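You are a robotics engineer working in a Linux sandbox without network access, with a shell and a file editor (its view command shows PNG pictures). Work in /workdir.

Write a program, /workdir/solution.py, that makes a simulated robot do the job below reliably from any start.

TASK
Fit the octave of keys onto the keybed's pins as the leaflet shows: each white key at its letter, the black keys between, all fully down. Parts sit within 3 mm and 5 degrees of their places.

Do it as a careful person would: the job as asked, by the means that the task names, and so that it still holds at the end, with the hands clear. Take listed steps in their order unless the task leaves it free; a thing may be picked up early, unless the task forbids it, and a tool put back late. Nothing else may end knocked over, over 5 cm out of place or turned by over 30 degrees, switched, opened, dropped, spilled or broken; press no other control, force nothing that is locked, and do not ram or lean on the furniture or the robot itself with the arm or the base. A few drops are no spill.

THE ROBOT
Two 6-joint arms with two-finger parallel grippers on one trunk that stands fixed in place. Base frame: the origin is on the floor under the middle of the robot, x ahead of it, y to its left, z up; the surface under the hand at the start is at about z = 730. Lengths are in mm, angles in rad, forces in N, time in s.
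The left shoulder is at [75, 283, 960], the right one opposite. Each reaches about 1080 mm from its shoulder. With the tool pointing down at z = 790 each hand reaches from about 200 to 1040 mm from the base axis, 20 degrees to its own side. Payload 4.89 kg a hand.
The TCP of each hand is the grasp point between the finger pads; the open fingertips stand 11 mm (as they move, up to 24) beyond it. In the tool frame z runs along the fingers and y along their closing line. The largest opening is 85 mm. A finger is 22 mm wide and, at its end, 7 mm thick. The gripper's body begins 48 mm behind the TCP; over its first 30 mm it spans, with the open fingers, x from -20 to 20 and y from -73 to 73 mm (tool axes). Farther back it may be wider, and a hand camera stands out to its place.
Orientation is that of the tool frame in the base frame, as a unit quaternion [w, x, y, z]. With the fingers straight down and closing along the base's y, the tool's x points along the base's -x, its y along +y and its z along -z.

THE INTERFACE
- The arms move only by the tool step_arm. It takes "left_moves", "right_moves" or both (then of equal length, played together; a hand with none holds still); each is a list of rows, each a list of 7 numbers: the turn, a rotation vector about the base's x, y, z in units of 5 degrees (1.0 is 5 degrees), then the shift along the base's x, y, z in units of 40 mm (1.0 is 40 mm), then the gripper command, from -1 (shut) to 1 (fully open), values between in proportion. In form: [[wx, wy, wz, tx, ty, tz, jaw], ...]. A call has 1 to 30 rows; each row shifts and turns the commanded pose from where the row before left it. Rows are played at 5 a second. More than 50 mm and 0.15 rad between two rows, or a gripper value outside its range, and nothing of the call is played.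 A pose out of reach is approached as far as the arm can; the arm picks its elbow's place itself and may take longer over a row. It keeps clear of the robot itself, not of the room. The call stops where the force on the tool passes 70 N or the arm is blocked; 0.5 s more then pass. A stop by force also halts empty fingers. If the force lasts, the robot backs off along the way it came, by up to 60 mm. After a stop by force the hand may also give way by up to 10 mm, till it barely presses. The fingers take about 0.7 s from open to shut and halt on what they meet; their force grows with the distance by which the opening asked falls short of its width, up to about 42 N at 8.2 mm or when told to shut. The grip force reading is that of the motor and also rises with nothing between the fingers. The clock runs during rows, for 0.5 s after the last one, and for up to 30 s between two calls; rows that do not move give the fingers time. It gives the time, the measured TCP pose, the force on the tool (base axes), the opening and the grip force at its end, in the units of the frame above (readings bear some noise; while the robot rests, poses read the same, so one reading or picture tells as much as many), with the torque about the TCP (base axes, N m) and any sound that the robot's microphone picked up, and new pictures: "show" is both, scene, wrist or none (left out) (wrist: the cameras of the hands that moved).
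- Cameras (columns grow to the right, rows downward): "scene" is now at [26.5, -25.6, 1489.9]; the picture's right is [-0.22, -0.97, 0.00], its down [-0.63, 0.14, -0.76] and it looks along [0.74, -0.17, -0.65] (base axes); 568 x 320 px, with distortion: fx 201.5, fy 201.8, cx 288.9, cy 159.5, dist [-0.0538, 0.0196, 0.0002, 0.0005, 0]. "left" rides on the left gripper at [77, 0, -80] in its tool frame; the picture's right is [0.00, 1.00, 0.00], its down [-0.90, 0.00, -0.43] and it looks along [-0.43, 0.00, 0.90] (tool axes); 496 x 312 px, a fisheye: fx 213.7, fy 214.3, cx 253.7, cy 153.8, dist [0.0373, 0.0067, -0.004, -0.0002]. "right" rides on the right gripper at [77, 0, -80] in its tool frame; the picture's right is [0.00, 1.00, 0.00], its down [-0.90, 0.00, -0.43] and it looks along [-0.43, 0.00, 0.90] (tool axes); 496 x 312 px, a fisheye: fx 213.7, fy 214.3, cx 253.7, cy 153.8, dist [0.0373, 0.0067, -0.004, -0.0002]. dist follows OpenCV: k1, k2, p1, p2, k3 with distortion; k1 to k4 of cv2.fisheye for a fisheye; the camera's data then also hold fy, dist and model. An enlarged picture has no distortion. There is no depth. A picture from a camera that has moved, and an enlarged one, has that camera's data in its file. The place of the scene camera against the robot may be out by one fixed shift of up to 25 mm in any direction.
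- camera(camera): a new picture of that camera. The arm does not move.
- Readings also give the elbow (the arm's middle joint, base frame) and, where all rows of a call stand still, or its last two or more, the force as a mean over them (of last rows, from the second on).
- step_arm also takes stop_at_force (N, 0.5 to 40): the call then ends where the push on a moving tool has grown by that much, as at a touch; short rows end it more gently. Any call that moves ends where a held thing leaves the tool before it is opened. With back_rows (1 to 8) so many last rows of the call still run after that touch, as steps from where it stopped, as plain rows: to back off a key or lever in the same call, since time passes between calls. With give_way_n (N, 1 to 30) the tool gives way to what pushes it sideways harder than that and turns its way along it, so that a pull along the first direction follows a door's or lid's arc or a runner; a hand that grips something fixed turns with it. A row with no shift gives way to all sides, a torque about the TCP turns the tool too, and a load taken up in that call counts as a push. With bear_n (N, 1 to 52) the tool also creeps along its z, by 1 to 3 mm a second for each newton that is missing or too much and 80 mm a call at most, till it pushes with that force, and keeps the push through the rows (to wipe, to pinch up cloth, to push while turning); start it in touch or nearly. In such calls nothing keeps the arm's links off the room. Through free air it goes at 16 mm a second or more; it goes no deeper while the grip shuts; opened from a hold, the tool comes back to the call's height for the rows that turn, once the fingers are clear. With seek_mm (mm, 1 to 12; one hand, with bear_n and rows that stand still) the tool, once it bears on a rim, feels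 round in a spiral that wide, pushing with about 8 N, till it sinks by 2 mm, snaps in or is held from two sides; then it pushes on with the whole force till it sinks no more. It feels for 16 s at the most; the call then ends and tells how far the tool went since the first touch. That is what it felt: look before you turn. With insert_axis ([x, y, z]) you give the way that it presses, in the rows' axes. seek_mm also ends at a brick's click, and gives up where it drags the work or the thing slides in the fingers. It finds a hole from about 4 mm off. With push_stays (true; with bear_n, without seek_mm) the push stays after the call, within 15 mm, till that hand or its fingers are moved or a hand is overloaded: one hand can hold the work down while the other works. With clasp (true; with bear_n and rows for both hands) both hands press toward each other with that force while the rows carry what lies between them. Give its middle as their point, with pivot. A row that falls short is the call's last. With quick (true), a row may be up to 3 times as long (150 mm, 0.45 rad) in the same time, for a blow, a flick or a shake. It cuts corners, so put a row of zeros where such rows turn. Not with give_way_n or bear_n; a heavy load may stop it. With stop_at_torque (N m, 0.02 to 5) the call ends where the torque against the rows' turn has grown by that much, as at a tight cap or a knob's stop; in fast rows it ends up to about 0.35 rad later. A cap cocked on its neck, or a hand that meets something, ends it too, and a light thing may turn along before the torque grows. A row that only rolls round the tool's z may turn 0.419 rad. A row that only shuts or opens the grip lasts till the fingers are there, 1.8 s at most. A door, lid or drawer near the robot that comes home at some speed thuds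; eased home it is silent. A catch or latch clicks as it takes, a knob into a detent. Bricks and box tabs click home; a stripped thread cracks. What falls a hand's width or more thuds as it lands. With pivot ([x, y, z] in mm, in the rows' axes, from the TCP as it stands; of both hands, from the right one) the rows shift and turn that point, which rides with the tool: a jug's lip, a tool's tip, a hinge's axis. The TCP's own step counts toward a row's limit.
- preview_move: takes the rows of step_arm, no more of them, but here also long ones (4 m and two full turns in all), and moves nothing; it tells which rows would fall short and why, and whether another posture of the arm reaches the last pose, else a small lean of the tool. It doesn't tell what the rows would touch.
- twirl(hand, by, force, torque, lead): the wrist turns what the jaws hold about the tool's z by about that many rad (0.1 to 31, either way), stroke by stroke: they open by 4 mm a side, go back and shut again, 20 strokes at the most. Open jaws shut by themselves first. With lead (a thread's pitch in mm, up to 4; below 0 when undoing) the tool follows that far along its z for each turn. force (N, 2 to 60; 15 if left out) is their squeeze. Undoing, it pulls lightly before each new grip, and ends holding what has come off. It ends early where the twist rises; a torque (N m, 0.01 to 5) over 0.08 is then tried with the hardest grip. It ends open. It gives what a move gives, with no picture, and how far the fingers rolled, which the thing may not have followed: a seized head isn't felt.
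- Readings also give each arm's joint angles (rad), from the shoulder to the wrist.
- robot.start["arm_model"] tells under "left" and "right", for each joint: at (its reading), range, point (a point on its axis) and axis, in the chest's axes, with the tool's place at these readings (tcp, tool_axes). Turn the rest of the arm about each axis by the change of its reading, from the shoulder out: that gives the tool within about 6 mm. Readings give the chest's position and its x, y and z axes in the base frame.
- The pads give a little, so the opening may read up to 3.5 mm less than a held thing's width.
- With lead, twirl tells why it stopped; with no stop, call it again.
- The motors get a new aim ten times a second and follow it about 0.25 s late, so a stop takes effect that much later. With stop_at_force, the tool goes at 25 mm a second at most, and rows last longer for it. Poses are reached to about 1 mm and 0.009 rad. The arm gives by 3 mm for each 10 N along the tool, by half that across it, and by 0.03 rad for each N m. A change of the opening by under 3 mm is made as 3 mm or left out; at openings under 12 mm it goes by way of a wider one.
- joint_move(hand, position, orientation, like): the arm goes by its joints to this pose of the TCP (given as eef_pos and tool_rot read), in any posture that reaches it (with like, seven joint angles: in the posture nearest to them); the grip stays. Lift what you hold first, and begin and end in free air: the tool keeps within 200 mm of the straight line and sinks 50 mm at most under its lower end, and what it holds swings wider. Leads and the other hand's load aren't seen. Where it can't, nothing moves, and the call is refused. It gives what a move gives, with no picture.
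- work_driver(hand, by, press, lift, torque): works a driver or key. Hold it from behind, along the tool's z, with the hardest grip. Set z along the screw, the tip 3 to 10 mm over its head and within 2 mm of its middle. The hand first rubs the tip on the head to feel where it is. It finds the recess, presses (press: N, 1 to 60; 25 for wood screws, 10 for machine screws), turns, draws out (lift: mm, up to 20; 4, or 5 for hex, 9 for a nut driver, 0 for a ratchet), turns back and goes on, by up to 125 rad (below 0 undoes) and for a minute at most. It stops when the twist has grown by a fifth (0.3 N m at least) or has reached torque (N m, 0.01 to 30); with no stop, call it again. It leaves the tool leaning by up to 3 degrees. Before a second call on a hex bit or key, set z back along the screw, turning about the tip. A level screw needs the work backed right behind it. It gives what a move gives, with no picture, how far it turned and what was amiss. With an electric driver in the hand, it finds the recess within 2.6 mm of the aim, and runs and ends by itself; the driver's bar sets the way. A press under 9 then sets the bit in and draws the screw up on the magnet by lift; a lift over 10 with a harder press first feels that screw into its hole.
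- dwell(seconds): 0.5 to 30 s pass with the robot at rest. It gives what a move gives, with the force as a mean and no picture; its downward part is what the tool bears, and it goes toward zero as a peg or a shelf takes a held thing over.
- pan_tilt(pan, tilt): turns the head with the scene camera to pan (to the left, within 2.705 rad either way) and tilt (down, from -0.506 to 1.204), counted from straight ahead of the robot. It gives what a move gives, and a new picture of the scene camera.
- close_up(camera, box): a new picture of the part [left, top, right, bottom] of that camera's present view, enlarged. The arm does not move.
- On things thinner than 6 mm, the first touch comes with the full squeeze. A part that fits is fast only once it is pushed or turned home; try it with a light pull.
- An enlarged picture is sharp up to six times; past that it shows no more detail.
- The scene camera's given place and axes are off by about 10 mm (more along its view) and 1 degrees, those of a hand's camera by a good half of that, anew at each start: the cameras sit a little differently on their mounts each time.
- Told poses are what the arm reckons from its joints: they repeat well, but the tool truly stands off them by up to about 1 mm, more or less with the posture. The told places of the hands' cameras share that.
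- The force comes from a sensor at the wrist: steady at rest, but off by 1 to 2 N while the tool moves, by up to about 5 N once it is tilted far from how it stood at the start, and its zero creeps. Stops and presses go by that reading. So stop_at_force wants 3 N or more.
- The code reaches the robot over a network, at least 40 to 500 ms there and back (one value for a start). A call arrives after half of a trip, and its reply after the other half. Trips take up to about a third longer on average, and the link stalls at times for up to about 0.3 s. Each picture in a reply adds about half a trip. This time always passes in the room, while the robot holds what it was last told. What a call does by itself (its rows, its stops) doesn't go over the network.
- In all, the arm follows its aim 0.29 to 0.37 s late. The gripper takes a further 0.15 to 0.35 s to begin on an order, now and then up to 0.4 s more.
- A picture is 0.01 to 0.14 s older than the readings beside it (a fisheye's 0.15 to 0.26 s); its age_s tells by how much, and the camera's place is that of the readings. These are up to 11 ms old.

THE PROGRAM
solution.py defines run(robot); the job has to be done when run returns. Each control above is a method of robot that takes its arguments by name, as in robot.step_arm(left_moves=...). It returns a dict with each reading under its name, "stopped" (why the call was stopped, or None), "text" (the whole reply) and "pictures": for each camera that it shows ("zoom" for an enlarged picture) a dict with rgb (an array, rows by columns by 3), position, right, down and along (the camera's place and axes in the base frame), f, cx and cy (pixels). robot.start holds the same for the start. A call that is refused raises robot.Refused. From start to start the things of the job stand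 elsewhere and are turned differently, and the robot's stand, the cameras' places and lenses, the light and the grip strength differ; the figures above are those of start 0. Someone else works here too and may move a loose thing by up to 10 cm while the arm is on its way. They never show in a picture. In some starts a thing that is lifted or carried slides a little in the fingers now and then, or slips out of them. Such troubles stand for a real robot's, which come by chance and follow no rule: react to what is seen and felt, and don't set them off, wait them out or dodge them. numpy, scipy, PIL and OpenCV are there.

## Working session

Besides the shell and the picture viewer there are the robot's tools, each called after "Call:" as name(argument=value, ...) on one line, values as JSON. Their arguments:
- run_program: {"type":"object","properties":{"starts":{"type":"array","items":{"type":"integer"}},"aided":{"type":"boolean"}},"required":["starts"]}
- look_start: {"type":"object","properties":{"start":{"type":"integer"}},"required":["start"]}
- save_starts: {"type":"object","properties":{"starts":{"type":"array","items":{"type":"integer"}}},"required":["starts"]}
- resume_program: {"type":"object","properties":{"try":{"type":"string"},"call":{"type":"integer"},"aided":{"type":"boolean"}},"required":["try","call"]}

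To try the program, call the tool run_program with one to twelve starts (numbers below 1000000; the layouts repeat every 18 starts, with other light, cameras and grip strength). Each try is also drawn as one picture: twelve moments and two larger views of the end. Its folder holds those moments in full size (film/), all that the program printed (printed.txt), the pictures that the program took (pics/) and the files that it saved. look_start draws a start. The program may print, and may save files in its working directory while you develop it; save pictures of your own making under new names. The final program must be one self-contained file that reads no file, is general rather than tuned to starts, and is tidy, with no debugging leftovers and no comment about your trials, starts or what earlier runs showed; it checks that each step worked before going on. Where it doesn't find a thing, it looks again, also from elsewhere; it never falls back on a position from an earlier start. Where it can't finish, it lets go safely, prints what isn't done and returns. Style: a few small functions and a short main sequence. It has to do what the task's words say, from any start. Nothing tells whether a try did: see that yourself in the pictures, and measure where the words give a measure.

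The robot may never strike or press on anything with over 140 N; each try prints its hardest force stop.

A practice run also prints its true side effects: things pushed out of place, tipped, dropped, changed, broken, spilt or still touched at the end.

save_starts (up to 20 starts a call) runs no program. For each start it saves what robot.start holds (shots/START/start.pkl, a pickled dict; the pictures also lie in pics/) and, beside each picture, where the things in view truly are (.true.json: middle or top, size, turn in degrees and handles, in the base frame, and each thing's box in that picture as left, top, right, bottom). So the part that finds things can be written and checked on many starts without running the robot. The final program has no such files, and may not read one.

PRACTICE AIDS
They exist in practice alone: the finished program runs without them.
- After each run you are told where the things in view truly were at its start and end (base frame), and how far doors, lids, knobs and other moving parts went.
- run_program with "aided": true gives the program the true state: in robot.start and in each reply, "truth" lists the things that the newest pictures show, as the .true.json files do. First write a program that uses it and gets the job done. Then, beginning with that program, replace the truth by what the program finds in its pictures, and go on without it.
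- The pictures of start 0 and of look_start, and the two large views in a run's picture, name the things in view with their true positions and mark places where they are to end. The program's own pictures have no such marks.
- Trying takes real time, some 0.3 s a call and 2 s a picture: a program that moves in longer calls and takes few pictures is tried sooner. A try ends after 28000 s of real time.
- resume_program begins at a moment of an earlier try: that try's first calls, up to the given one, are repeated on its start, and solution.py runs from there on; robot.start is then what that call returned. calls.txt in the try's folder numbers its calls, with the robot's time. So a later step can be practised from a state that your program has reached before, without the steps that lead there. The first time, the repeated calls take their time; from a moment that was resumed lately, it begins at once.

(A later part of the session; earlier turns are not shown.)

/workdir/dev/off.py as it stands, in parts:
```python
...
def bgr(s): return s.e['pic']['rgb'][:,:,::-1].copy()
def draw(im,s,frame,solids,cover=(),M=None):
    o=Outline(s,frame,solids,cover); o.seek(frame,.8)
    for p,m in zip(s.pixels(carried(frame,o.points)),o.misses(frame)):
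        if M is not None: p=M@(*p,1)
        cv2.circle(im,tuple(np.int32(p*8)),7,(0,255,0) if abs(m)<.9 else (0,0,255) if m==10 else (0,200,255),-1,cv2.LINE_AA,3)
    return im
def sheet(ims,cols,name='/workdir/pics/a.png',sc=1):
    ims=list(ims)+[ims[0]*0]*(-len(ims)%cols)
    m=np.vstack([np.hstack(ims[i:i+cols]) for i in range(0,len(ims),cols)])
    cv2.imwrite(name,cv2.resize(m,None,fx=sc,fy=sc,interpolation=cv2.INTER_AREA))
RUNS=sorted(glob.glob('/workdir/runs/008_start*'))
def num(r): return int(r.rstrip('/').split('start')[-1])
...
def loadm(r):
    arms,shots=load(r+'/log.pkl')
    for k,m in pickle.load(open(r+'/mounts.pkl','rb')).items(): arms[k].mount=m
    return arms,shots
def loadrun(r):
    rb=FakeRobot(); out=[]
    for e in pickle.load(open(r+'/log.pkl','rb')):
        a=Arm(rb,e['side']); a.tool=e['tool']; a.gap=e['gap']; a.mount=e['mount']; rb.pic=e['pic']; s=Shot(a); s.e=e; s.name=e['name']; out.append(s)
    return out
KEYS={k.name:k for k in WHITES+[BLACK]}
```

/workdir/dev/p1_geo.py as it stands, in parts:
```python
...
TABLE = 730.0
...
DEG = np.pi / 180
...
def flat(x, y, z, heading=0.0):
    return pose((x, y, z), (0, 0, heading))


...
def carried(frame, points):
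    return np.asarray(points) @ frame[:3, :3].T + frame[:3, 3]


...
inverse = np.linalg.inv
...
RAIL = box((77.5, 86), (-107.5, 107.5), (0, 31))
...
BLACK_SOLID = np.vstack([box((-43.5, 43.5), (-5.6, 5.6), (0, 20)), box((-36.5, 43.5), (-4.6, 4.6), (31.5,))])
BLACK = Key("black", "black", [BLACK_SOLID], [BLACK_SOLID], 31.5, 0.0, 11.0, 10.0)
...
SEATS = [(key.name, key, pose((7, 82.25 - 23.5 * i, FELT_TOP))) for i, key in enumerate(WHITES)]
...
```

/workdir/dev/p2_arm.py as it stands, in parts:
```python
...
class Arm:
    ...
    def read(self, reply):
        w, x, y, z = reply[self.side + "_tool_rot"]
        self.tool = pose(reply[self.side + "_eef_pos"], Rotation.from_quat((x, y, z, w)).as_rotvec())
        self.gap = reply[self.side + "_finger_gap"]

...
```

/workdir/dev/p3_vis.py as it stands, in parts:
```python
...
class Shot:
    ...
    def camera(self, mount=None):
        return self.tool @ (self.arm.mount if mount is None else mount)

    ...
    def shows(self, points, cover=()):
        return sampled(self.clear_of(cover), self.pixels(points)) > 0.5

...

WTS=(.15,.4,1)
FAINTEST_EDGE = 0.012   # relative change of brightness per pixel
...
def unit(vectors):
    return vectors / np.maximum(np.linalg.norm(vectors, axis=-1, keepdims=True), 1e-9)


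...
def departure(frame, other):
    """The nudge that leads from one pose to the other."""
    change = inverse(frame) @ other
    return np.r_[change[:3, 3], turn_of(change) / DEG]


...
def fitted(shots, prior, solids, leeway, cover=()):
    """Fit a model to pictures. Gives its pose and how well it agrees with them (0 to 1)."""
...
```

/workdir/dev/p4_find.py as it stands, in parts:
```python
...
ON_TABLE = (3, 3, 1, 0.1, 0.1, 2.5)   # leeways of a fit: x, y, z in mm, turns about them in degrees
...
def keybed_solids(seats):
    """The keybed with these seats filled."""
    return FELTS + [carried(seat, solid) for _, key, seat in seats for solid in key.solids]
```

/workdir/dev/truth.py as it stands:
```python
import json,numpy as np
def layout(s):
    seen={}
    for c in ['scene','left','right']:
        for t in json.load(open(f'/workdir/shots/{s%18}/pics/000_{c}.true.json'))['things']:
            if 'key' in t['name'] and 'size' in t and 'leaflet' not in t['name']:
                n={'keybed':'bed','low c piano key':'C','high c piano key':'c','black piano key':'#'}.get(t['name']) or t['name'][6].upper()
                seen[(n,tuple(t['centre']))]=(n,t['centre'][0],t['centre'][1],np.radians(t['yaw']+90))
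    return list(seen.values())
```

View /workdir/pics/a.png

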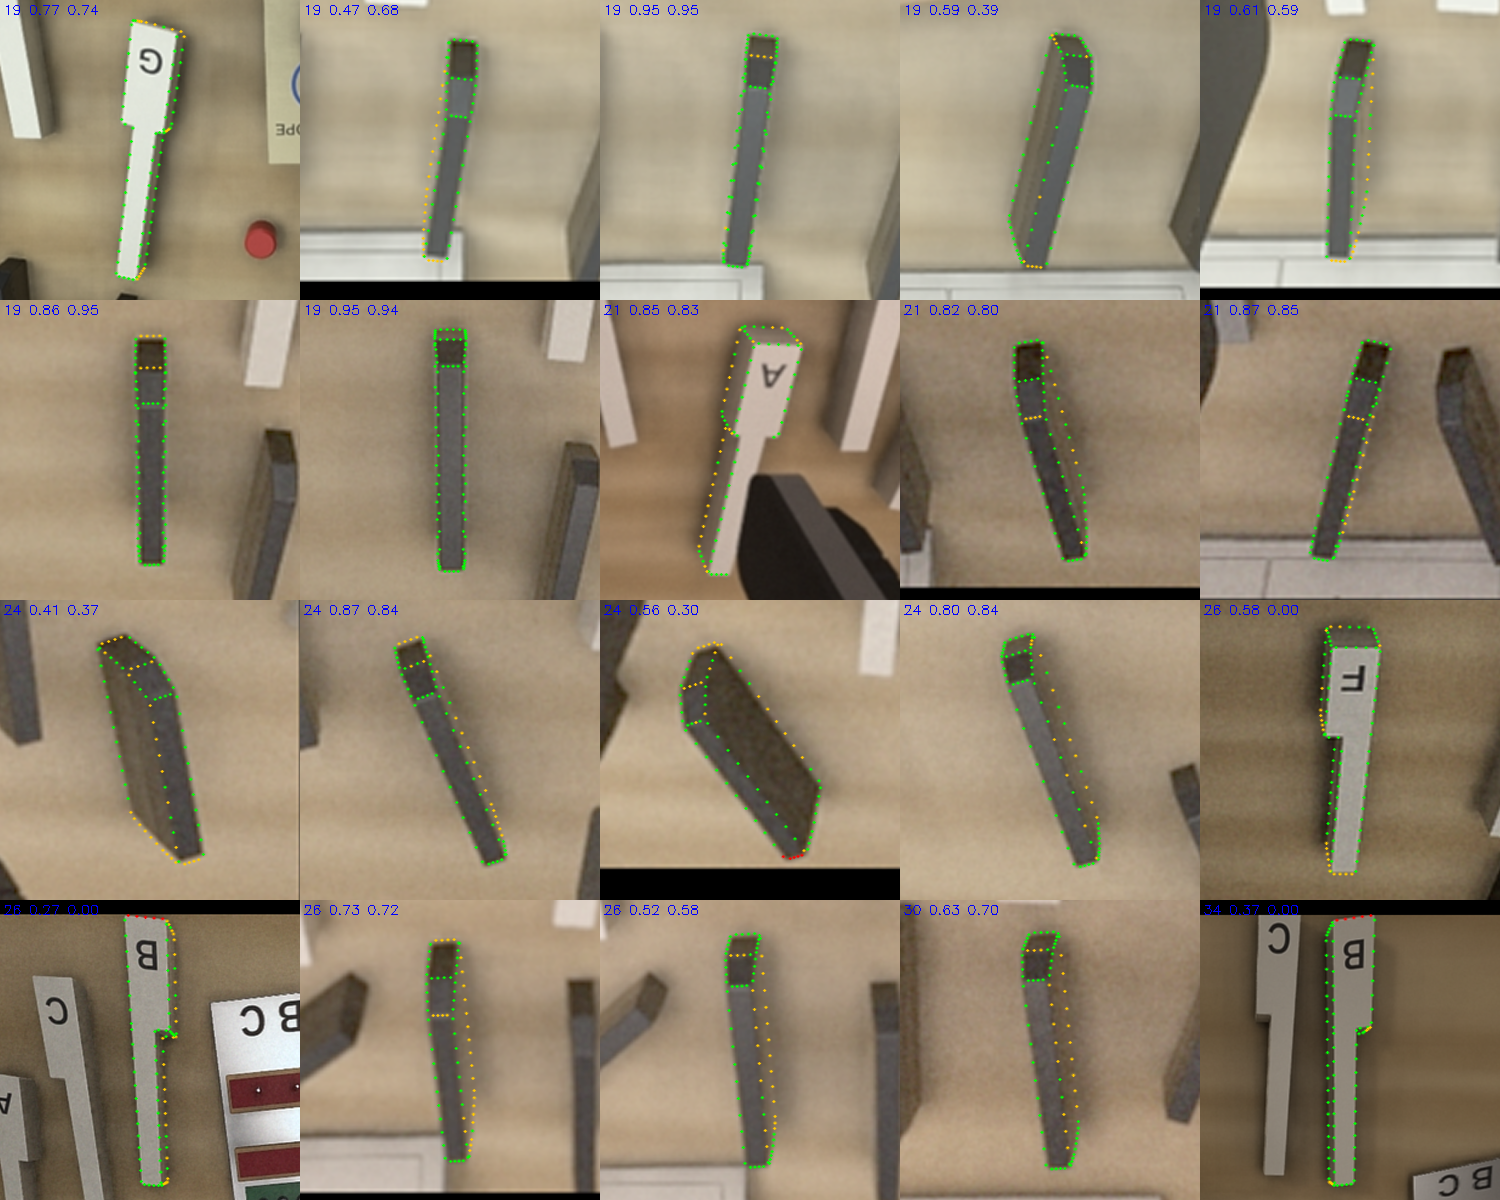

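```bash
cd /workdir; cat > dev/t13.py <<'EOF'
exec(open('/workdir/dev/off.py').read())
R=[]; rng=np.random.default_rng(1)
WTS=eval(sys.argv[1])
for r in RUNS:
    arms,shots=loadm(r)
    for n,x,y,h in layout(num(r)):
        if n!='#': continue
        for s in shots:
            f0=flat(x,y,TABLE,h)
            if s.name=='first' or not s.shows(carried(f0,BLACK_SOLID)).all(): continue
            g=f0@flat(*rng.normal(0,2,2),0,rng.normal(0,1.5)*DEG); eye=(inverse(f0)@s.camera())[:3,3]
            q,q2=[fitted([s],b,BLACK.solids,ON_TABLE)[1] for b in (g,g@flat(0,0,0,np.pi))]
            R.append((q,q-q2,abs(unit(eye)[1]),np.linalg.norm(eye)))
R=np.array(R); print(WTS)
for a,b in ((0,.1),(.1,.2),(.2,.3),(.3,.4),(.4,.5),(.5,1)):
    A=R[(R[:,2]>a)&(R[:,2]<=b)]; print(a,b,len(A),'q',np.percentile(A[:,0],[0,5,25,50]),'lead',np.percentile(A[:,1],[0,2,5,25,50,75]))
EOF
export OMP_NUM_THREADS=1; (python3 -W ignore dev/t13.py "(.15,.4,1)" >/tmp/o0 & python3 -W ignore dev/t13.py "(.6,.8,1)" > /tmp/o1; wait); cat /tmp/o0 /tmp/o1
```

```text
(0.15, 0.4, 1)
0 0.1 42 q [0.39 0.48 0.72 0.85] lead [-0.19 -0.16 -0.11  0.02  0.09  0.16]
0.1 0.2 49 q [0.39 0.54 0.76 0.82] lead [-0.24 -0.09 -0.05  0.1   0.2   0.3 ]
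0.2 0.3 61 q [0.56 0.67 0.82 0.89] lead [-0.04 -0.01  0.15  0.24  0.31  0.37]
0.3 0.4 31 q [0.57 0.75 0.83 0.85] lead [0.16 0.17 0.18 0.26 0.31 0.38]
0.4 0.5 45 q [0.54 0.57 0.77 0.84] lead [-0.    0.07  0.11  0.27  0.34  0.42]
0.5 1 67 q [0.56 0.67 0.77 0.83] lead [0.06 0.11 0.18 0.26 0.36 0.46]
(0.6, 0.8, 1)
0 0.1 42 q [0.46 0.49 0.65 0.72] lead [-0.06 -0.06 -0.05  0.01  0.07  0.13]
0.1 0.2 49 q [0.42 0.53 0.71 0.8 ] lead [-0.12 -0.08 -0.06  0.12  0.21  0.31]
0.2 0.3 61 q [0.67 0.74 0.84 0.89] lead [0.05 0.06 0.13 0.29 0.36 0.42]
0.3 0.4 31 q [0.68 0.75 0.83 0.86] lead [0.06 0.09 0.13 0.27 0.35 0.41]
0.4 0.5 45 q [0.59 0.68 0.75 0.84] lead [0.01 0.07 0.13 0.25 0.34 0.43]
0.5 1 67 q [0.63 0.69 0.78 0.83] lead [-0.03  0.1   0.15  0.25  0.3   0.39]
```

```bash
cd /workdir; sed -i 's/WTS=(.15,.4,1)/WTS=(.4,.6,1)/' dev/p3_vis.py; cat > dev/t10.py <<'EOF'
exec(open('/workdir/dev/off.py').read())
ims=[]; H=[];B=[];V=[]
IN_HAND=(3,.5,1,.2,.7,.4)
for r in sys.argv[1:]:
  for i,s in enumerate(loadrun(r)):
    e=s.e
    if s.name=='hover':
        k=KEYS[e['key']]; f,q=fitted([s],e['prior'],k.solids,ON_TABLE); V.append((q,*departure(e['prior'],f)))
        if q<.8 or abs(departure(e['seen'],f)[:2]).max()>.7: print(r[-6:],i,'hover',k.name,departure(e['prior'],f),'%.2f'%q,'old',departure(e['prior'],e['seen'])[:2])
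    if s.name!='seat': continue
    k=KEYS[e['key']]; t=time.time()
    h,q=fitted([s],e['prior'],k.solids,IN_HAND)
    cov=[carried(h,x) for x in k.solids]+[carried(e['bed0'],RAIL)]; bl=keybed_solids(SEATS[:e['filled']])
    b,qb=fitted([s],e['bed0'],bl,(2,2,.5,.1,.1,.7),cov)
    print(r[-6:],i,k.name[:5].ljust(5),departure(e['prior'],h),'%.2f'%q,departure(e['bed0'],b),'%.2f'%qb,'%.1fs'%(time.time()-t))
    ims.append((min(q,qb),draw(draw(bgr(s),s,h,k.solids),s,b,bl,cov)))
V=np.array(V); print(np.percentile(V[:,0],[0,10,50]),V[:,1:].std(0))
sheet([im for _,im in sorted(ims,key=lambda a:a[0])[:6]],3)
EOF
python3 dev/t10.py runs/009_start0 runs/010_start{1,2,3,5}
```

```text
start0 15 hover C [ 1.34 -0.19 -0.86 -0.    0.01 -0.48] 0.98 old [-0.44 -0.2 ]
start0 16 C     [ 1.67  0.01 -0.39  0.   -0.07 -0.12] 0.92 [ 0.61 -0.65 -0.28  0.    0.03 -0.44] 0.85 0.1s
start0 18 D     [ 0.54  0.06 -0.33  0.    0.24 -0.44] 0.90 [ 0.58  0.16  0.6  -0.04 -0.   -0.27] 0.86 0.1s
start0 20 E     [ 0.03  0.1  -0.48  0.    0.24 -0.16] 0.86 [ 0.32 -0.01  0.65 -0.01  0.03 -0.27] 0.87 0.1s
start0 22 F     [ 0.15 -0.58 -0.15  0.03  0.15 -0.04] 0.86 [ 0.64 -0.07  0.3   0.09  0.03 -0.04] 0.86 0.2s
start0 24 G     [-0.22  0.07 -0.02 -0.    0.05 -0.24] 0.91 [ 1.14 -0.1   0.69  0.05  0.03 -0.45] 0.89 0.2s
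start0 26 A     [ 0.44 -0.5  -0.43  0.03  0.17  0.21] 0.96 [ 0.28 -0.44  0.69  0.07 -0.02 -0.09] 0.84 0.2s
start0 28 B     [ 0.44  0.09 -0.52  0.    0.13 -0.11] 0.94 [ 1.48  0.13 -0.04  0.01  0.06 -0.57] 0.86 0.2s
start0 29 B     [ 0.09 -0.03 -0.46  0.01  0.01 -0.02] 0.94 [ 1.09  0.09  0.09  0.02  0.06 -0.52] 0.85 0.2s
start0 30 B     [ 0.2  -0.   -0.26  0.   -0.17 -0.02] 0.92 [ 1.22  0.24  0.16  0.02  0.07 -0.57] 0.92 0.2s
start0 32 C (hi [ 0.31  0.1  -0.12 -0.01  0.26  0.01] 0.92 [ 1.23  0.17 -0.07  0.01  0.05 -0.59] 0.94 0.2s
start0 33 C (hi [ 0.41  0.4  -1.02 -0.02  0.66 -0.41] 0.94 [ 1.54  0.29 -0.09 -0.    0.06 -0.59] 0.95 0.2s
start0 34 C (hi [-3.09  0.48 -1.93 -0.02  1.08 -0.34] 0.89 [ 1.67  0.37 -0.09 -0.01  0.08 -0.6 ] 0.90 0.2s
start1 16 C     [ 1.32  0.47  0.07 -0.02 -0.02  0.3 ] 0.97 [-0.25  1.06 -0.34  0.01  0.03  0.03] 0.88 0.1s
start1 18 D     [ 0.43  0.26 -0.06 -0.02 -0.    0.18] 0.97 [-0.43 -0.79 -0.07 -0.01  0.01 -0.04] 0.75 0.1s
start2 14 hover C [ 0.5  -1.51  0.46  0.   -0.   -0.13] 0.98 old [-0.54 -1.54]
start2 15 C     [ 0.82  0.49  0.02 -0.02 -0.14 -0.24] 0.76 [ 0.89 -2.02 -0.14 -0.    0.02  0.02] 0.81 0.1s
start2 16 hover D [-0.56 -0.03  0.56  0.   -0.01 -0.11] 0.98 old [-1.41 -0.08]
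start3 16 C     [-0.17 -0.44 -0.51  0.02  0.14 -0.28] 0.97 [ 0.27  0.08 -0.23  0.01  0.02 -0.02] 0.73 0.1s
start5 16 hover C [ 0.96  0.64 -0.58  0.    0.    0.52] 0.98 old [-0.98  0.63]
start5 17 C     [ 2.22 -0.04 -0.07  0.01  0.04 -0.07] 0.97 [ 0.98  0.21 -0.63  0.03  0.03  0.55] 0.81 0.1s
start5 19 D     [ 0.94  0.26 -0.34 -0.01 -0.02  0.09] 0.95 [ 1.18  0.72 -0.48  0.03  0.01  0.6 ] 0.78 0.1s
start5 21 E     [ 0.39  0.3  -0.15 -0.01 -0.08  0.01] 0.97 [ 0.76  0.5  -0.33  0.02  0.    0.62] 0.86 0.1s
start5 22 hover F [ 1.28 -0.6   0.21  0.   -0.   -0.07] 0.98 old [-1.21 -0.6 ]
start5 25 hover F [ 1.91 -2.11 -0.64  0.    0.01 -0.  ] 0.98 old [-0.84 -2.16]
start5 26 F     [ 3.39 -0.73  0.33  0.05  0.08 -0.36] 0.91 [ 0.32 -0.31 -0.14  0.01  0.02  0.02] 0.91 0.2s
start5 27 hover G [ 0.6   0.65 -0.85 -0.    0.01 -0.05] 0.95 old [-0.22  0.65]
start5 28 G     [ 0.95 -0.04 -0.1   0.01  0.11 -0.02] 0.90 [ 0.61  0.34 -0.28 -0.08 -0.02  0.62] 0.93 0.2s
start5 30 A     [-0.07  0.33  0.24 -0.01  0.14 -0.06] 0.93 [ 0.65 -0.03 -0.42 -0.05  0.    0.09] 0.91 0.2s
start5 31 hover B [ 0.81  0.01 -0.68  0.    0.01  0.18] 0.92 old [-0.64 -0.04]
start5 32 B     [ 1.75 -0.25  0.11  0.02  0.05 -0.38] 0.93 [ 0.84 -0.04  0.   -0.02  0.02  0.  ] 0.91 0.2s
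start5 34 C (hi [0.93 0.06 0.09 0.   0.12 0.05] 0.92 [ 0.28  0.44 -0.47 -0.05  0.01  0.29] 0.90 0.2s
start5 36 black [-1.3  -0.59 -0.08  0.05 -0.17  0.08] 0.98 [ 0.86  0.96 -0.64 -0.03 -0.04  0.54] 0.94 0.3s
start5 38 black [-0.49 -0.23  0.02  0.01  0.05  0.14] 0.98 [ 1.24  0.63 -0.95 -0.05 -0.05  0.92] 0.94 0.3s
start5 40 black [ 0.15 -0.21  0.05  0.02  0.5   0.15] 0.97 [ 0.9   0.9  -0.8  -0.09 -0.05  0.53] 0.95 0.3s
start5 41 hover black [-0.12 -0.49  0.17  0.   -0.   -0.78] 0.89 old [ 0.96 -0.49]
start5 42 black [-2.24  0.21  0.21 -0.02 -0.07 -0.14] 0.96 [ 0.48 -0.19 -0.58 -0.02  0.03  0.  ] 0.87 0.3s
start5 44 black [-0.22 -0.26  0.17  0.03 -0.11 -0.03] 0.97 [-0.03 -0.11  0.04  0.03  0.09  0.01] 0.86 0.3s
start5 45 black [ 5.85 -0.03  0.44  0.02  0.62 -0.03] 0.97 [ 0.04  0.17  0.13  0.03  0.12 -0.13] 0.82 0.3s
[0.88 0.92 0.98] [0.86 0.74 0.43 0.   0.01 0.23]
```

```bash
cd /workdir; ls; ls dev; cat dev/build.sh; cat dev/p1_geo.py; cat dev/p2_arm.py
```

```text
dev
pics
runs
shots
solution.py
start0
ba.pkl
ba.py
base.py
build.sh
collect_tail.py
debug_tail.py
he.py
keys0.py
keys1.py
letters.pkl
mont.py
off.py
old
ortho0.py
p1_geo.py
p2_arm.py
p3_vis.py
p4_find.py
p5_job.py
pins.py
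reach.py
sfm.pkl
sfm.py
t1.py
t10.py
t11.py
t12.py
t13.py
t2.py
t3.py
t4.py
t5.py
t6.py
t7.py
t8.py
t9.py
truth.py
v1.py
v2.py
#!/bin/bash
# build.sh [debug]
cd /workdir
if [ "$1" = debug ]; then cat dev/p[0-9]_*.py dev/debug_tail.py > solution.py
else cat dev/p[0-9]_*.py | grep -v '^ *trace(' > solution.py; fi
python3 -m py_compile solution.py && rm -rf __pycache__; wc -l solution.py
"""Fit an octave of piano keys onto the keybed's pins, in the leaflet's order.

Lengths are in mm and poses are 4 x 4 matrices. The frames of the keybed and of a key have their
origin in the middle of the underside, x toward the back (the tails) and y toward the bass.
"""
from dataclasses import dataclass
from itertools import combinations, product

import cv2
import numpy as np
from scipy.ndimage import gaussian_filter, gaussian_filter1d, map_coordinates, maximum_filter
from scipy.spatial import ConvexHull
from scipy.spatial.transform import Rotation

TABLE = 730.0
FELT_TOP = 19.0       # above the table; a key that is fully down rests there
PIN_HEIGHT = 13.0     # above the felt
WHITE_HEIGHT = 20.0
CARRY = 65.0          # underside of a carried key above the table: clear of fitted black keys
FINGERTIP = 24.0      # beyond the TCP, with the fingers nearly shut
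DEG = np.pi / 180


# ---------------------------------------------------------------- poses and shapes

def pose(shift=(0, 0, 0), turn=(0, 0, 0)):
    matrix = np.eye(4)
    matrix[:3, :3], matrix[:3, 3] = Rotation.from_rotvec(turn).as_matrix(), shift
    return matrix


def flat(x, y, z, heading=0.0):
    return pose((x, y, z), (0, 0, heading))


def pointing_down(tilt=0.0):
    """Tool axes with the camera toward -x and the fingers leaning toward +x by tilt."""
    return pose(turn=(0, np.pi - tilt, 0))


def above(frame, height):
    return pose((0, 0, height)) @ frame


def carried(frame, points):
    return np.asarray(points) @ frame[:3, :3].T + frame[:3, 3]


def turn_of(frame):
    return Rotation.from_matrix(frame[:3, :3]).as_rotvec()


def heading_of(frame):
    return np.arctan2(-frame[0, 1], frame[1, 1])


def wrapped(angle):
    return (angle + np.pi) % (2 * np.pi) - np.pi


def box(xs, ys, zs):
    return np.array(list(product(xs, ys, zs)), float)


inverse = np.linalg.inv
NOMINAL_MOUNT = pose((77.2, 0, -80), (0, 0, np.pi / 2)) @ pose(turn=(-25.5 * DEG, 0, 0))   # hand camera in the tool frame
FELTS = [box((x - 7.55, x + 7.55), (-99.55, 99.55), (FELT_TOP - 1.2, FELT_TOP)) for x in (-38, 5, 62)]
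RAIL = box((77.5, 86), (-107.5, 107.5), (0, 31))
PLATE = box((-89, 89), (-107.5, 107.5), (0, 3))


@dataclass(eq=False)
class Key:
    """A kind of key: its convex solids, the faces whose outline is measured, and where it is gripped."""
    name: str
    colour: str
    solids: list
    faces: list
    height: float
    grip_y: float
    grip_width: float
    grip_depth: float


def white_key(name, tail):
    spans = [((-70, -20), (-11.15, 11.15)), ((-21, 70), tail)]
    return Key(name, "white", [box(*span, (0, WHITE_HEIGHT)) for span in spans],
               [box(*span, (WHITE_HEIGHT,)) for span in spans],
               WHITE_HEIGHT, np.mean(tail), np.ptp(tail), 7.5)


WHITES = [white_key(*key) for key in (
    ("C", (-2.4, 11.15)), ("D", (-7.35, 7.35)), ("E", (-11.15, 2.4)), ("F", (-2.4, 11.15)),
    ("G", (-4.9, 7.35)), ("A", (-7.35, 4.9)), ("B", (-11.15, 2.4)), ("C (high)", (-11.15, 11.15)))]
BLACK_SOLID = np.vstack([box((-43.5, 43.5), (-5.6, 5.6), (0, 20)), box((-36.5, 43.5), (-4.6, 4.6), (31.5,))])
BLACK = Key("black", "black", [BLACK_SOLID], [BLACK_SOLID], 31.5, 0.0, 11.0, 10.0)

# The leaflet's order: the white keys from the bass up, then the two and the three black keys.
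SEATS = [(key.name, key, pose((7, 82.25 - 23.5 * i, FELT_TOP))) for i, key in enumerate(WHITES)]
SEATS += [(note + " sharp", BLACK, pose((33.5, y, FELT_TOP)))
          for note, y in zip("CDFGA", (72.95, 44.55, 2.55, -23.5, -49.55))]


# ---------------------------------------------------------------- arms

class Setback(Exception):
    """A step did not work as meant and has to be begun again."""


class Arm:
    """One arm. It keeps track of its commanded pose (aim), since rows are steps from that."""

    def __init__(self, robot, side):
        self.robot, self.side = robot, side
        self.sign = 1 if side == "left" else -1
        self.base = np.array([60.0, 420.0 * self.sign, 960.0])
        self.mount = NOMINAL_MOUNT
        self.opening = 85.0
        self.read(robot.start)
        self.aim = self.tool

    def read(self, reply):
        w, x, y, z = reply[self.side + "_tool_rot"]
        self.tool = pose(reply[self.side + "_eef_pos"], Rotation.from_quat((x, y, z, w)).as_rotvec())
        self.gap = reply[self.side + "_finger_gap"]

    def posture(self, tool):
        """The arm's heading, the span from shoulder to wrist and the last joint's angle at a pose."""
        wrist = carried(tool, (0, 0, -242)) - self.base
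        heading = np.arctan2(wrist[1], wrist[0]) + self.sign * np.arcsin(134 / np.hypot(*wrist[:2]))
        across = np.array([-np.sin(heading), np.cos(heading), 0])
        link = np.cross(tool[:3, 2], across)
        link /= np.linalg.norm(link)
        roll = np.arctan2(link @ tool[:3, 1], -link @ tool[:3, 0])
        return heading, np.linalg.norm(np.cross(wrist - 100 * link, across)), -roll

    def reaches(self, tool, spare=1.0):
        _, span, roll = self.posture(tool)
        return span < 812 - 12 * spare and abs(roll) < 3.03 - 0.08 * spare

    def pulled_in(self, tool):
        """The pose, drawn level toward the shoulder as far as it takes to reach it."""
        inward = (self.base - tool[:3, 3]) * (1, 1, 0)
        while self.posture(tool)[1] > 812:
            tool = pose(inward / np.linalg.norm(inward)) @ tool
        return tool

    def path(self, start, goal, step):
        """Poses along a straight line, turning the way round that the last joint allows."""
        turns = [self.posture(tool)[0] + self.posture(tool)[2] for tool in (start, goal)]
        swing = turns[1] - turns[0]
        rest = turn_of(pose(turn=(0, 0, -swing)) @ goal @ inverse(start))
        shift = goal[:3, 3] - start[:3, 3]
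        count = int(max(np.linalg.norm(shift) / step, (abs(swing) + np.linalg.norm(rest)) / 0.13)) + 1
        for part in np.arange(1, count + 1) / count:
            tool = pose(turn=(0, 0, swing * part)) @ pose(turn=rest * part) @ start
            tool[:3, 3] = start[:3, 3] + shift * part
            yield self.pulled_in(tool)

    def move(self, *goals, opening=None, step=35.0, still=2, touch=None):
        """Go through the poses and come to rest. With touch (N), tells whether a touch ended it."""
        self.opening = self.opening if opening is None else opening
        aims = [self.aim]
        for goal in goals:
            aims += self.path(aims[-1], goal, step)
        aims += [aims[-1]] * still
        rows = [[*turn_of(b @ inverse(a)) / (5 * DEG), *(b - a)[:3, 3] / 40, self.opening / 42.5 - 1]
                for a, b in zip(aims, aims[1:])]
        options = {"stop_at_force": touch} if touch else {}
        for first in range(0, len(rows), 30):
            reply = self.robot.step_arm(**{self.side + "_moves": np.array(rows[first:first + 30]).tolist()}, **options)
            self.read(reply)
            meant = aims[min(first + 30, len(rows))]
            if reply["stopped"] or np.linalg.norm((self.tool - meant)[:3, 3]) > 6:
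                self.aim = self.tool
                if touch and "force" in str(reply["stopped"]):
                    return True
                raise Setback(reply["stopped"] or "the arm fell short")
        self.aim = pose(meant[:3, 3] + 0.3 * (self.tool - meant)[:3, 3],
                        turn_of(pose(turn=0.3 * turn_of(self.tool @ inverse(meant))) @ meant))
        return False

    def travel(self, goal, **options):
        """Go to a pose at a height that clears the work, rising first if need be."""
        rise = TABLE + CARRY + FINGERTIP - self.aim[2, 3]
        self.move(*([above(self.aim, rise)] if rise > 1 else []), goal, **options)

    def park(self):
        home = flat(520, 430 * self.sign, TABLE + 230) @ pointing_down()
        if np.linalg.norm((self.aim - home)[:3, 3]) > 20:
            self.travel(home, still=0)

    def fingers(self):
        """Convex solids round the two fingers and the gripper's body, in the base frame."""
        half, tip = self.gap / 2, FINGERTIP - 13 * (self.gap / 85) ** 3
        solids = [np.vstack([box((-12, 12), (side * half, side * (half + 9)), (tip - 38, tip + 1)),
                             box((-20, 20), (side * min(half, 20), side * 73), (-48,))]) for side in (-1, 1)]
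        return [carried(self.tool, solid) for solid in solids + [box((-20, 20), (-73, 73), (-48, -70))]]
```

```bash
cd /workdir; cat dev/p3_vis.py
```

```text
# ---------------------------------------------------------------- pictures

class Shot:
    """An enlarged picture of a hand camera, with a map of each colour that is sought and of its edges."""

    def __init__(self, arm):
        picture = arm.robot.close_up(camera=arm.side, box=[110, 0, 390, 280])["pictures"]["zoom"]
        self.arm, self.tool, self.fingers = arm, arm.tool, arm.fingers()
        self.f, self.middle = picture["f"], np.array([picture["cx"], picture["cy"]])
        self.image = cv2.GaussianBlur(picture["rgb"].astype(np.float32), (0, 0), 0.8) + 15
        red, green, blue = cv2.split(np.log(self.image))
        self.maps = {"white": blue, "black": -(red + green) / 2, "red": red - green}
        down, right = np.gradient(self.image, axis=(0, 1)) / cv2.GaussianBlur(self.image, (0, 0), 5)
        squares = ((right + 1j * down) ** 2).mean(2)
        self.edges = squares / (abs(squares) + (2 * FAINTEST_EDGE) ** 2)   # the gradient's direction, doubled
        self.blurs = {}

    def camera(self, mount=None):
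        return self.tool @ (self.arm.mount if mount is None else mount)

    def pixels(self, points, mount=None):
        seen = carried(inverse(self.camera(mount)), points)
        return self.f * seen[..., :2] / np.maximum(seen[..., 2:], 5) + self.middle

    def clear_of(self, cover):
        """A mask of the pixels that neither the fingers nor these convex solids cover."""
        mask = np.ones(self.edges.shape, np.float32)
        for solid in [*self.fingers, *cover]:
            cv2.fillConvexPoly(mask, cv2.convexHull(np.int32(self.pixels(solid) * 8)), 0, shift=3)
        return mask

    def shows(self, points, cover=()):
        return sampled(self.clear_of(cover), self.pixels(points)) > 0.5

    def plan_view(self, colour, frame, half, grain, cover=()):
        """The map on the xy plane of a frame (rows along x), NaN where it is hidden or out of view."""
        steps = np.arange(-half, half + grain / 2, grain)
        points = np.stack(np.meshgrid(steps, steps, [0.0], indexing="ij"), -1)[:, :, 0]
        return sampled(np.where(self.clear_of(cover), self.maps[colour], np.nan), self.pixels(carried(frame, points)))

    def aim_point(self, height):
        """Where the middle of the picture meets the level at that height."""
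        camera = self.camera()
        ray = camera[:3, :3] @ (*(np.array(self.edges.shape[::-1]) / 2 - self.middle), self.f)
        return camera[:3, 3] + ray * (height - camera[2, 3]) / ray[2]

    def blurred_edges(self, blur):
        if blur not in self.blurs:
            self.blurs[blur] = gaussian_filter(self.edges, blur) * max(1, blur / 1.5)
        return self.blurs[blur]


WTS=(.4,.6,1)
FAINTEST_EDGE = 0.012   # relative change of brightness per pixel


def sampled(image, pixels, order=1, outside=np.nan):
    return map_coordinates(image, (pixels[..., 1], pixels[..., 0]), order=order, cval=outside)


def unit(vectors):
    return vectors / np.maximum(np.linalg.norm(vectors, axis=-1, keepdims=True), 1e-9)


def planes_of(solid):
    return np.unique(ConvexHull(solid).equations.round(5), axis=0)


def pierces(planes, eye, points, margin):
    """Whether the lines from the eye to the points meet a convex solid that is grown by the margin."""
    start, end = (places @ planes[:, :3].T + planes[:, 3] - margin for places in (eye, points))
    crossing = start / np.where(start == end, 1e-9, start - end)
    entry, leaving = np.where(start > 0, crossing, 0).max(1), np.where(end > 0, crossing, 1).min(1)
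    return (entry <= leaving) & ~((start > 0) & (end > 0)).any(1)


def edges_of(solid, eye):
    """Points on the edges of a convex solid that face the eye: rows of place, direction and outward normal."""
    planes = planes_of(solid)
    touching = abs(solid @ planes[:, :3].T + planes[:, 3]) < 0.01
    rows = [np.zeros((0, 9))]
    for i, j in combinations(range(len(solid)), 2):
        normals, length = planes[touching[i] & touching[j], :3], np.linalg.norm(solid[j] - solid[i])
        if len(normals) != 2 or length < 6:
            continue
        points = solid[i] + np.linspace(2 / length, 1 - 2 / length, int(3 + length / 9))[:, None] * (solid[j] - solid[i])
        widths = unit(eye - points) @ normals.T * np.ptp(solid @ normals[::-1].T, axis=0)   # of the two faces, as seen
        crease = (widths.min(1) > 1) & (normals[0] @ normals[1] < 0.9)
        shown = points[(widths.max(1) > 0) & ((widths.min(1) <= 0) | crease)]
        rows.append(np.c_[shown, np.tile(np.r_[unit(solid[j] - solid[i]), normals.sum(0)], (len(shown), 1))])
    return np.vstack(rows)


class Outline:
    """The edges of a model (convex solids) that one picture shows, if the model is near a given pose."""

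    def __init__(self, shot, frame, solids, cover=()):
        eye = (inverse(frame) @ shot.camera())[:3, 3]
        planes = [planes_of(solid) for solid in solids]
        rows = [edges_of(solid, eye) for solid in solids]
        owner = np.repeat(np.arange(len(solids)), [len(part) for part in rows])
        rows = np.vstack(rows)
        shown = shot.shows(carried(frame, rows[:, :3]))
        for number, solid in enumerate(planes + [planes_of(carried(inverse(frame), solid)) for solid in cover]):
            shown &= (owner == number) | ~pierces(solid, eye, rows[:, :3], 0.7)
        self.shot, self.points, self.outward = shot, rows[shown, :3], rows[shown, 6:]
        self.scale = shot.f / np.linalg.norm(self.points - eye, axis=1)[:, None]   # pixels per mm
        self.along = unit(np.subtract(*(shot.pixels(carried(frame, self.points + k * rows[shown, 3:6])) for k in (1, 0))))
        self.across = self.along[:, ::-1] * (1, -1)
        x, y = self.outward[:, 0], self.outward[:, 1]
        self.sides = np.array([x, -x, y, -y]) > 0.5
        self.sides &= np.array([abs(rows[shown, 3]) < 0.9] * 2 + [abs(rows[shown, 3]) > 0.9] * 2)
        self.weights = np.interp(self.outward @ frame[2, :3], (-0.7, 0, 0.5), WTS)   # edges low down lie in shadow
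        self.sides = self.sides * self.weights

    def support(self, frames, blur):
        """How well the picture's edges bear out each of many poses (about 0 to 1)."""
        points = np.einsum("nij,pj->npi", frames[:, :3, :3], self.points) + frames[:, None, :3, 3]
        found = sampled(self.shot.blurred_edges(blur), self.shot.pixels(points), 0, 0)
        weights = 0.25 / (self.sides.sum(1) + 2) @ self.sides
        return (found * (self.across @ (1, -1j)) ** 2).real @ weights

    def seek(self, frame, reach):
        """Find the edge within about reach mm of each point."""
        steps = np.linspace(-1, 1, 33)
        pixels, span = self.shot.pixels(carried(frame, self.points)), np.maximum(2 * reach * self.scale, 4)
        lines = pixels[:, None] + (steps * span)[..., None] * self.across[:, None]
        profiles = np.mean([[sampled(channel, lines + k * (self.along * self.scale)[:, None]) for channel in cv2.split(self.shot.image)]
                            for k in (-0.8, 0, 0.8)], 0)
        profiles /= profiles.mean(2, keepdims=True)
        slope = np.nan_to_num(np.sqrt((gaussian_filter1d(profiles, 1.2, order=1, mode="nearest") ** 2).mean(0))) * 16 / span
        peaks = (slope[:, 1:-1] >= slope[:, :-2]) & (slope[:, 1:-1] > slope[:, 2:]) & (slope[:, 1:-1] > FAINTEST_EDGE)
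        best = 1 + np.argmax(np.sqrt(slope[:, 1:-1]) * peaks / (1 + (2 * steps[1:-1]) ** 2), axis=1)
        before, top, after = (slope[np.arange(len(best)), best + k] for k in (-1, 0, 1))
        offset = steps[best] + (after - before) / (4 * top - 2 * before - 2 * after + 1e-9) / 16
        self.found = pixels + np.where(peaks.any(1), offset, np.nan)[:, None] * span * self.across

    def misses(self, frame, mount=None):
        """How far (mm) the points lie from the edges found, 10 where there is none."""
        gaps = (self.shot.pixels(carried(frame, self.points), mount) - self.found) * self.across / self.scale
        return np.nan_to_num(gaps.sum(1), nan=10.0)

    def agreement(self, frame):
        """The share of the points that lie on edges, on that of the model's four sides where it is least."""
        close = 1 / (1 + (self.misses(frame) / 1.3) ** 4)
        return min(self.weights @ close / (self.weights.sum() + 1), *((self.sides @ close + 1) / (self.sides.sum(1) + 1)))


def nudge(values):
    """Small poses from three shifts (mm) and three turns (degrees) each."""
    values = np.asarray(values, float)
    frames = np.tile(np.eye(4), values.shape[:-1] + (1, 1))
    frames[..., :3, :3], frames[..., :3, 3] = Rotation.from_rotvec(values[..., 3:] * DEG).as_matrix(), values[..., :3]
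    return frames


def departure(frame, other):
    """The nudge that leads from one pose to the other."""
    change = inverse(frame) @ other
    return np.r_[change[:3, 3], turn_of(change) / DEG]


def searched(outlines, prior, leeway):
    """The pose with most support, of those that depart from the prior by about the leeway (a nudge)."""
    draw = np.random.default_rng(0).standard_normal
    kept, step = np.zeros((1, 6)), 1.0
    for blur in (3, 2, 1.2, 0.6, 0.6):
        tries = np.vstack([kept, np.resize(kept, (400, 6)) + step * draw((400, 6))])
        support = np.mean([outline.support(prior @ nudge(tries * leeway), blur) for outline in outlines], 0)
        kept, step = np.vstack([tries[np.argsort(0.01 * (tries ** 2).sum(1) - support)[:20]], np.zeros(6)]), step / 2.2
    return prior @ nudge(kept[0] * leeway)


def adjusted(outlines, frame, prior, leeway, softness, mount_leeway=None):
    """The pose near prior that suits the edges found best. With mount_leeway it also corrects the camera's mount."""
    arm = outlines[0].shot.arm
    values, spread = departure(prior, frame), np.array(leeway, float)
    if mount_leeway:
        values, spread = np.r_[values, departure(NOMINAL_MOUNT, arm.mount)], np.r_[spread, mount_leeway]

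    def errors(values):
        mount = NOMINAL_MOUNT @ nudge(values[6:]) if mount_leeway else None
        return np.concatenate([outline.misses(prior @ nudge(values[:6]), mount) for outline in outlines])

    stiffness = (0.7 / spread) ** 2
    slopes = np.array([errors(values + step) - errors(values) for step in 0.01 * np.eye(len(values))]) / 0.01
    for _ in range(8):
        miss = errors(values)
        weighted = slopes * np.concatenate([outline.weights for outline in outlines]) / (1 + (miss / softness) ** 2) ** 2
        values = values - np.linalg.solve(weighted @ slopes.T + np.diag(stiffness), weighted @ miss + stiffness * values)
    if mount_leeway:
        arm.mount = NOMINAL_MOUNT @ nudge(values[6:])
    return prior @ nudge(values[:6])


def fitted(shots, prior, solids, leeway, cover=()):
    """Fit a model to pictures. Gives its pose and how well it agrees with them (0 to 1)."""
    frame = searched([Outline(shot, prior, solids, cover) for shot in shots], prior, leeway)
    outlines = [Outline(shot, frame, solids, cover) for shot in shots]
    for reach in (1.2, 0.8):
        for outline in outlines:
            outline.seek(frame, reach)
        frame = adjusted(outlines, frame, prior, leeway, reach * 0.7)
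    return frame, np.mean([outline.agreement(frame) for outline in outlines])


def pattern(patches, grain, half, heading):
    """A kernel of weighted rectangles (weight, box), turned to the heading; each sums to its weight."""
    size = 2 * int(half / grain) + 1
    kernel = np.zeros((size, size), np.float32)
    for weight, solid in patches:
        corners = carried(flat(0, 0, 0, heading), solid)[:, 1::-1] / grain + size // 2
        patch = cv2.fillConvexPoly(np.zeros((size, size), np.uint8), cv2.convexHull(np.int32(corners * 16)), 255, cv2.LINE_AA, 4)
        kernel += patch * np.float32(weight / patch.sum())
    return kernel


def likely_places(shot, colour, height, tests, turn, half=250, grain=2.5, cover=()):
    """Poses (score, x, y, heading) where the weakest of several tests (patterns) scores most, best first."""
    x, y, _ = shot.aim_point(height)
    view = shot.plan_view(colour, flat(x, y, height), half, grain, cover)
    seen = np.float32(np.isfinite(view))
    view = np.float32(np.nan_to_num(view - np.nanmedian(view)))
    radius = max(np.linalg.norm(solid[:, :2], axis=1).max() for test in tests for _, solid in test) + grain
    headings = np.arange(0, turn, 4) * DEG
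    scores = np.array([np.min([cv2.filter2D(view, -1, pattern(test, grain, radius, heading), borderType=cv2.BORDER_CONSTANT)
                               for test in tests], axis=0) for heading in headings])
    score = scores.max(0) * seen
    rows, columns = np.nonzero((score == maximum_filter(score, int(20 / grain) | 1)) & (score > 0))
    return sorted(((score[r, c], x + r * grain - half, y + c * grain - half, headings[scores[:, r, c].argmax()])
                   for r, c in zip(rows, columns)), reverse=True)
```

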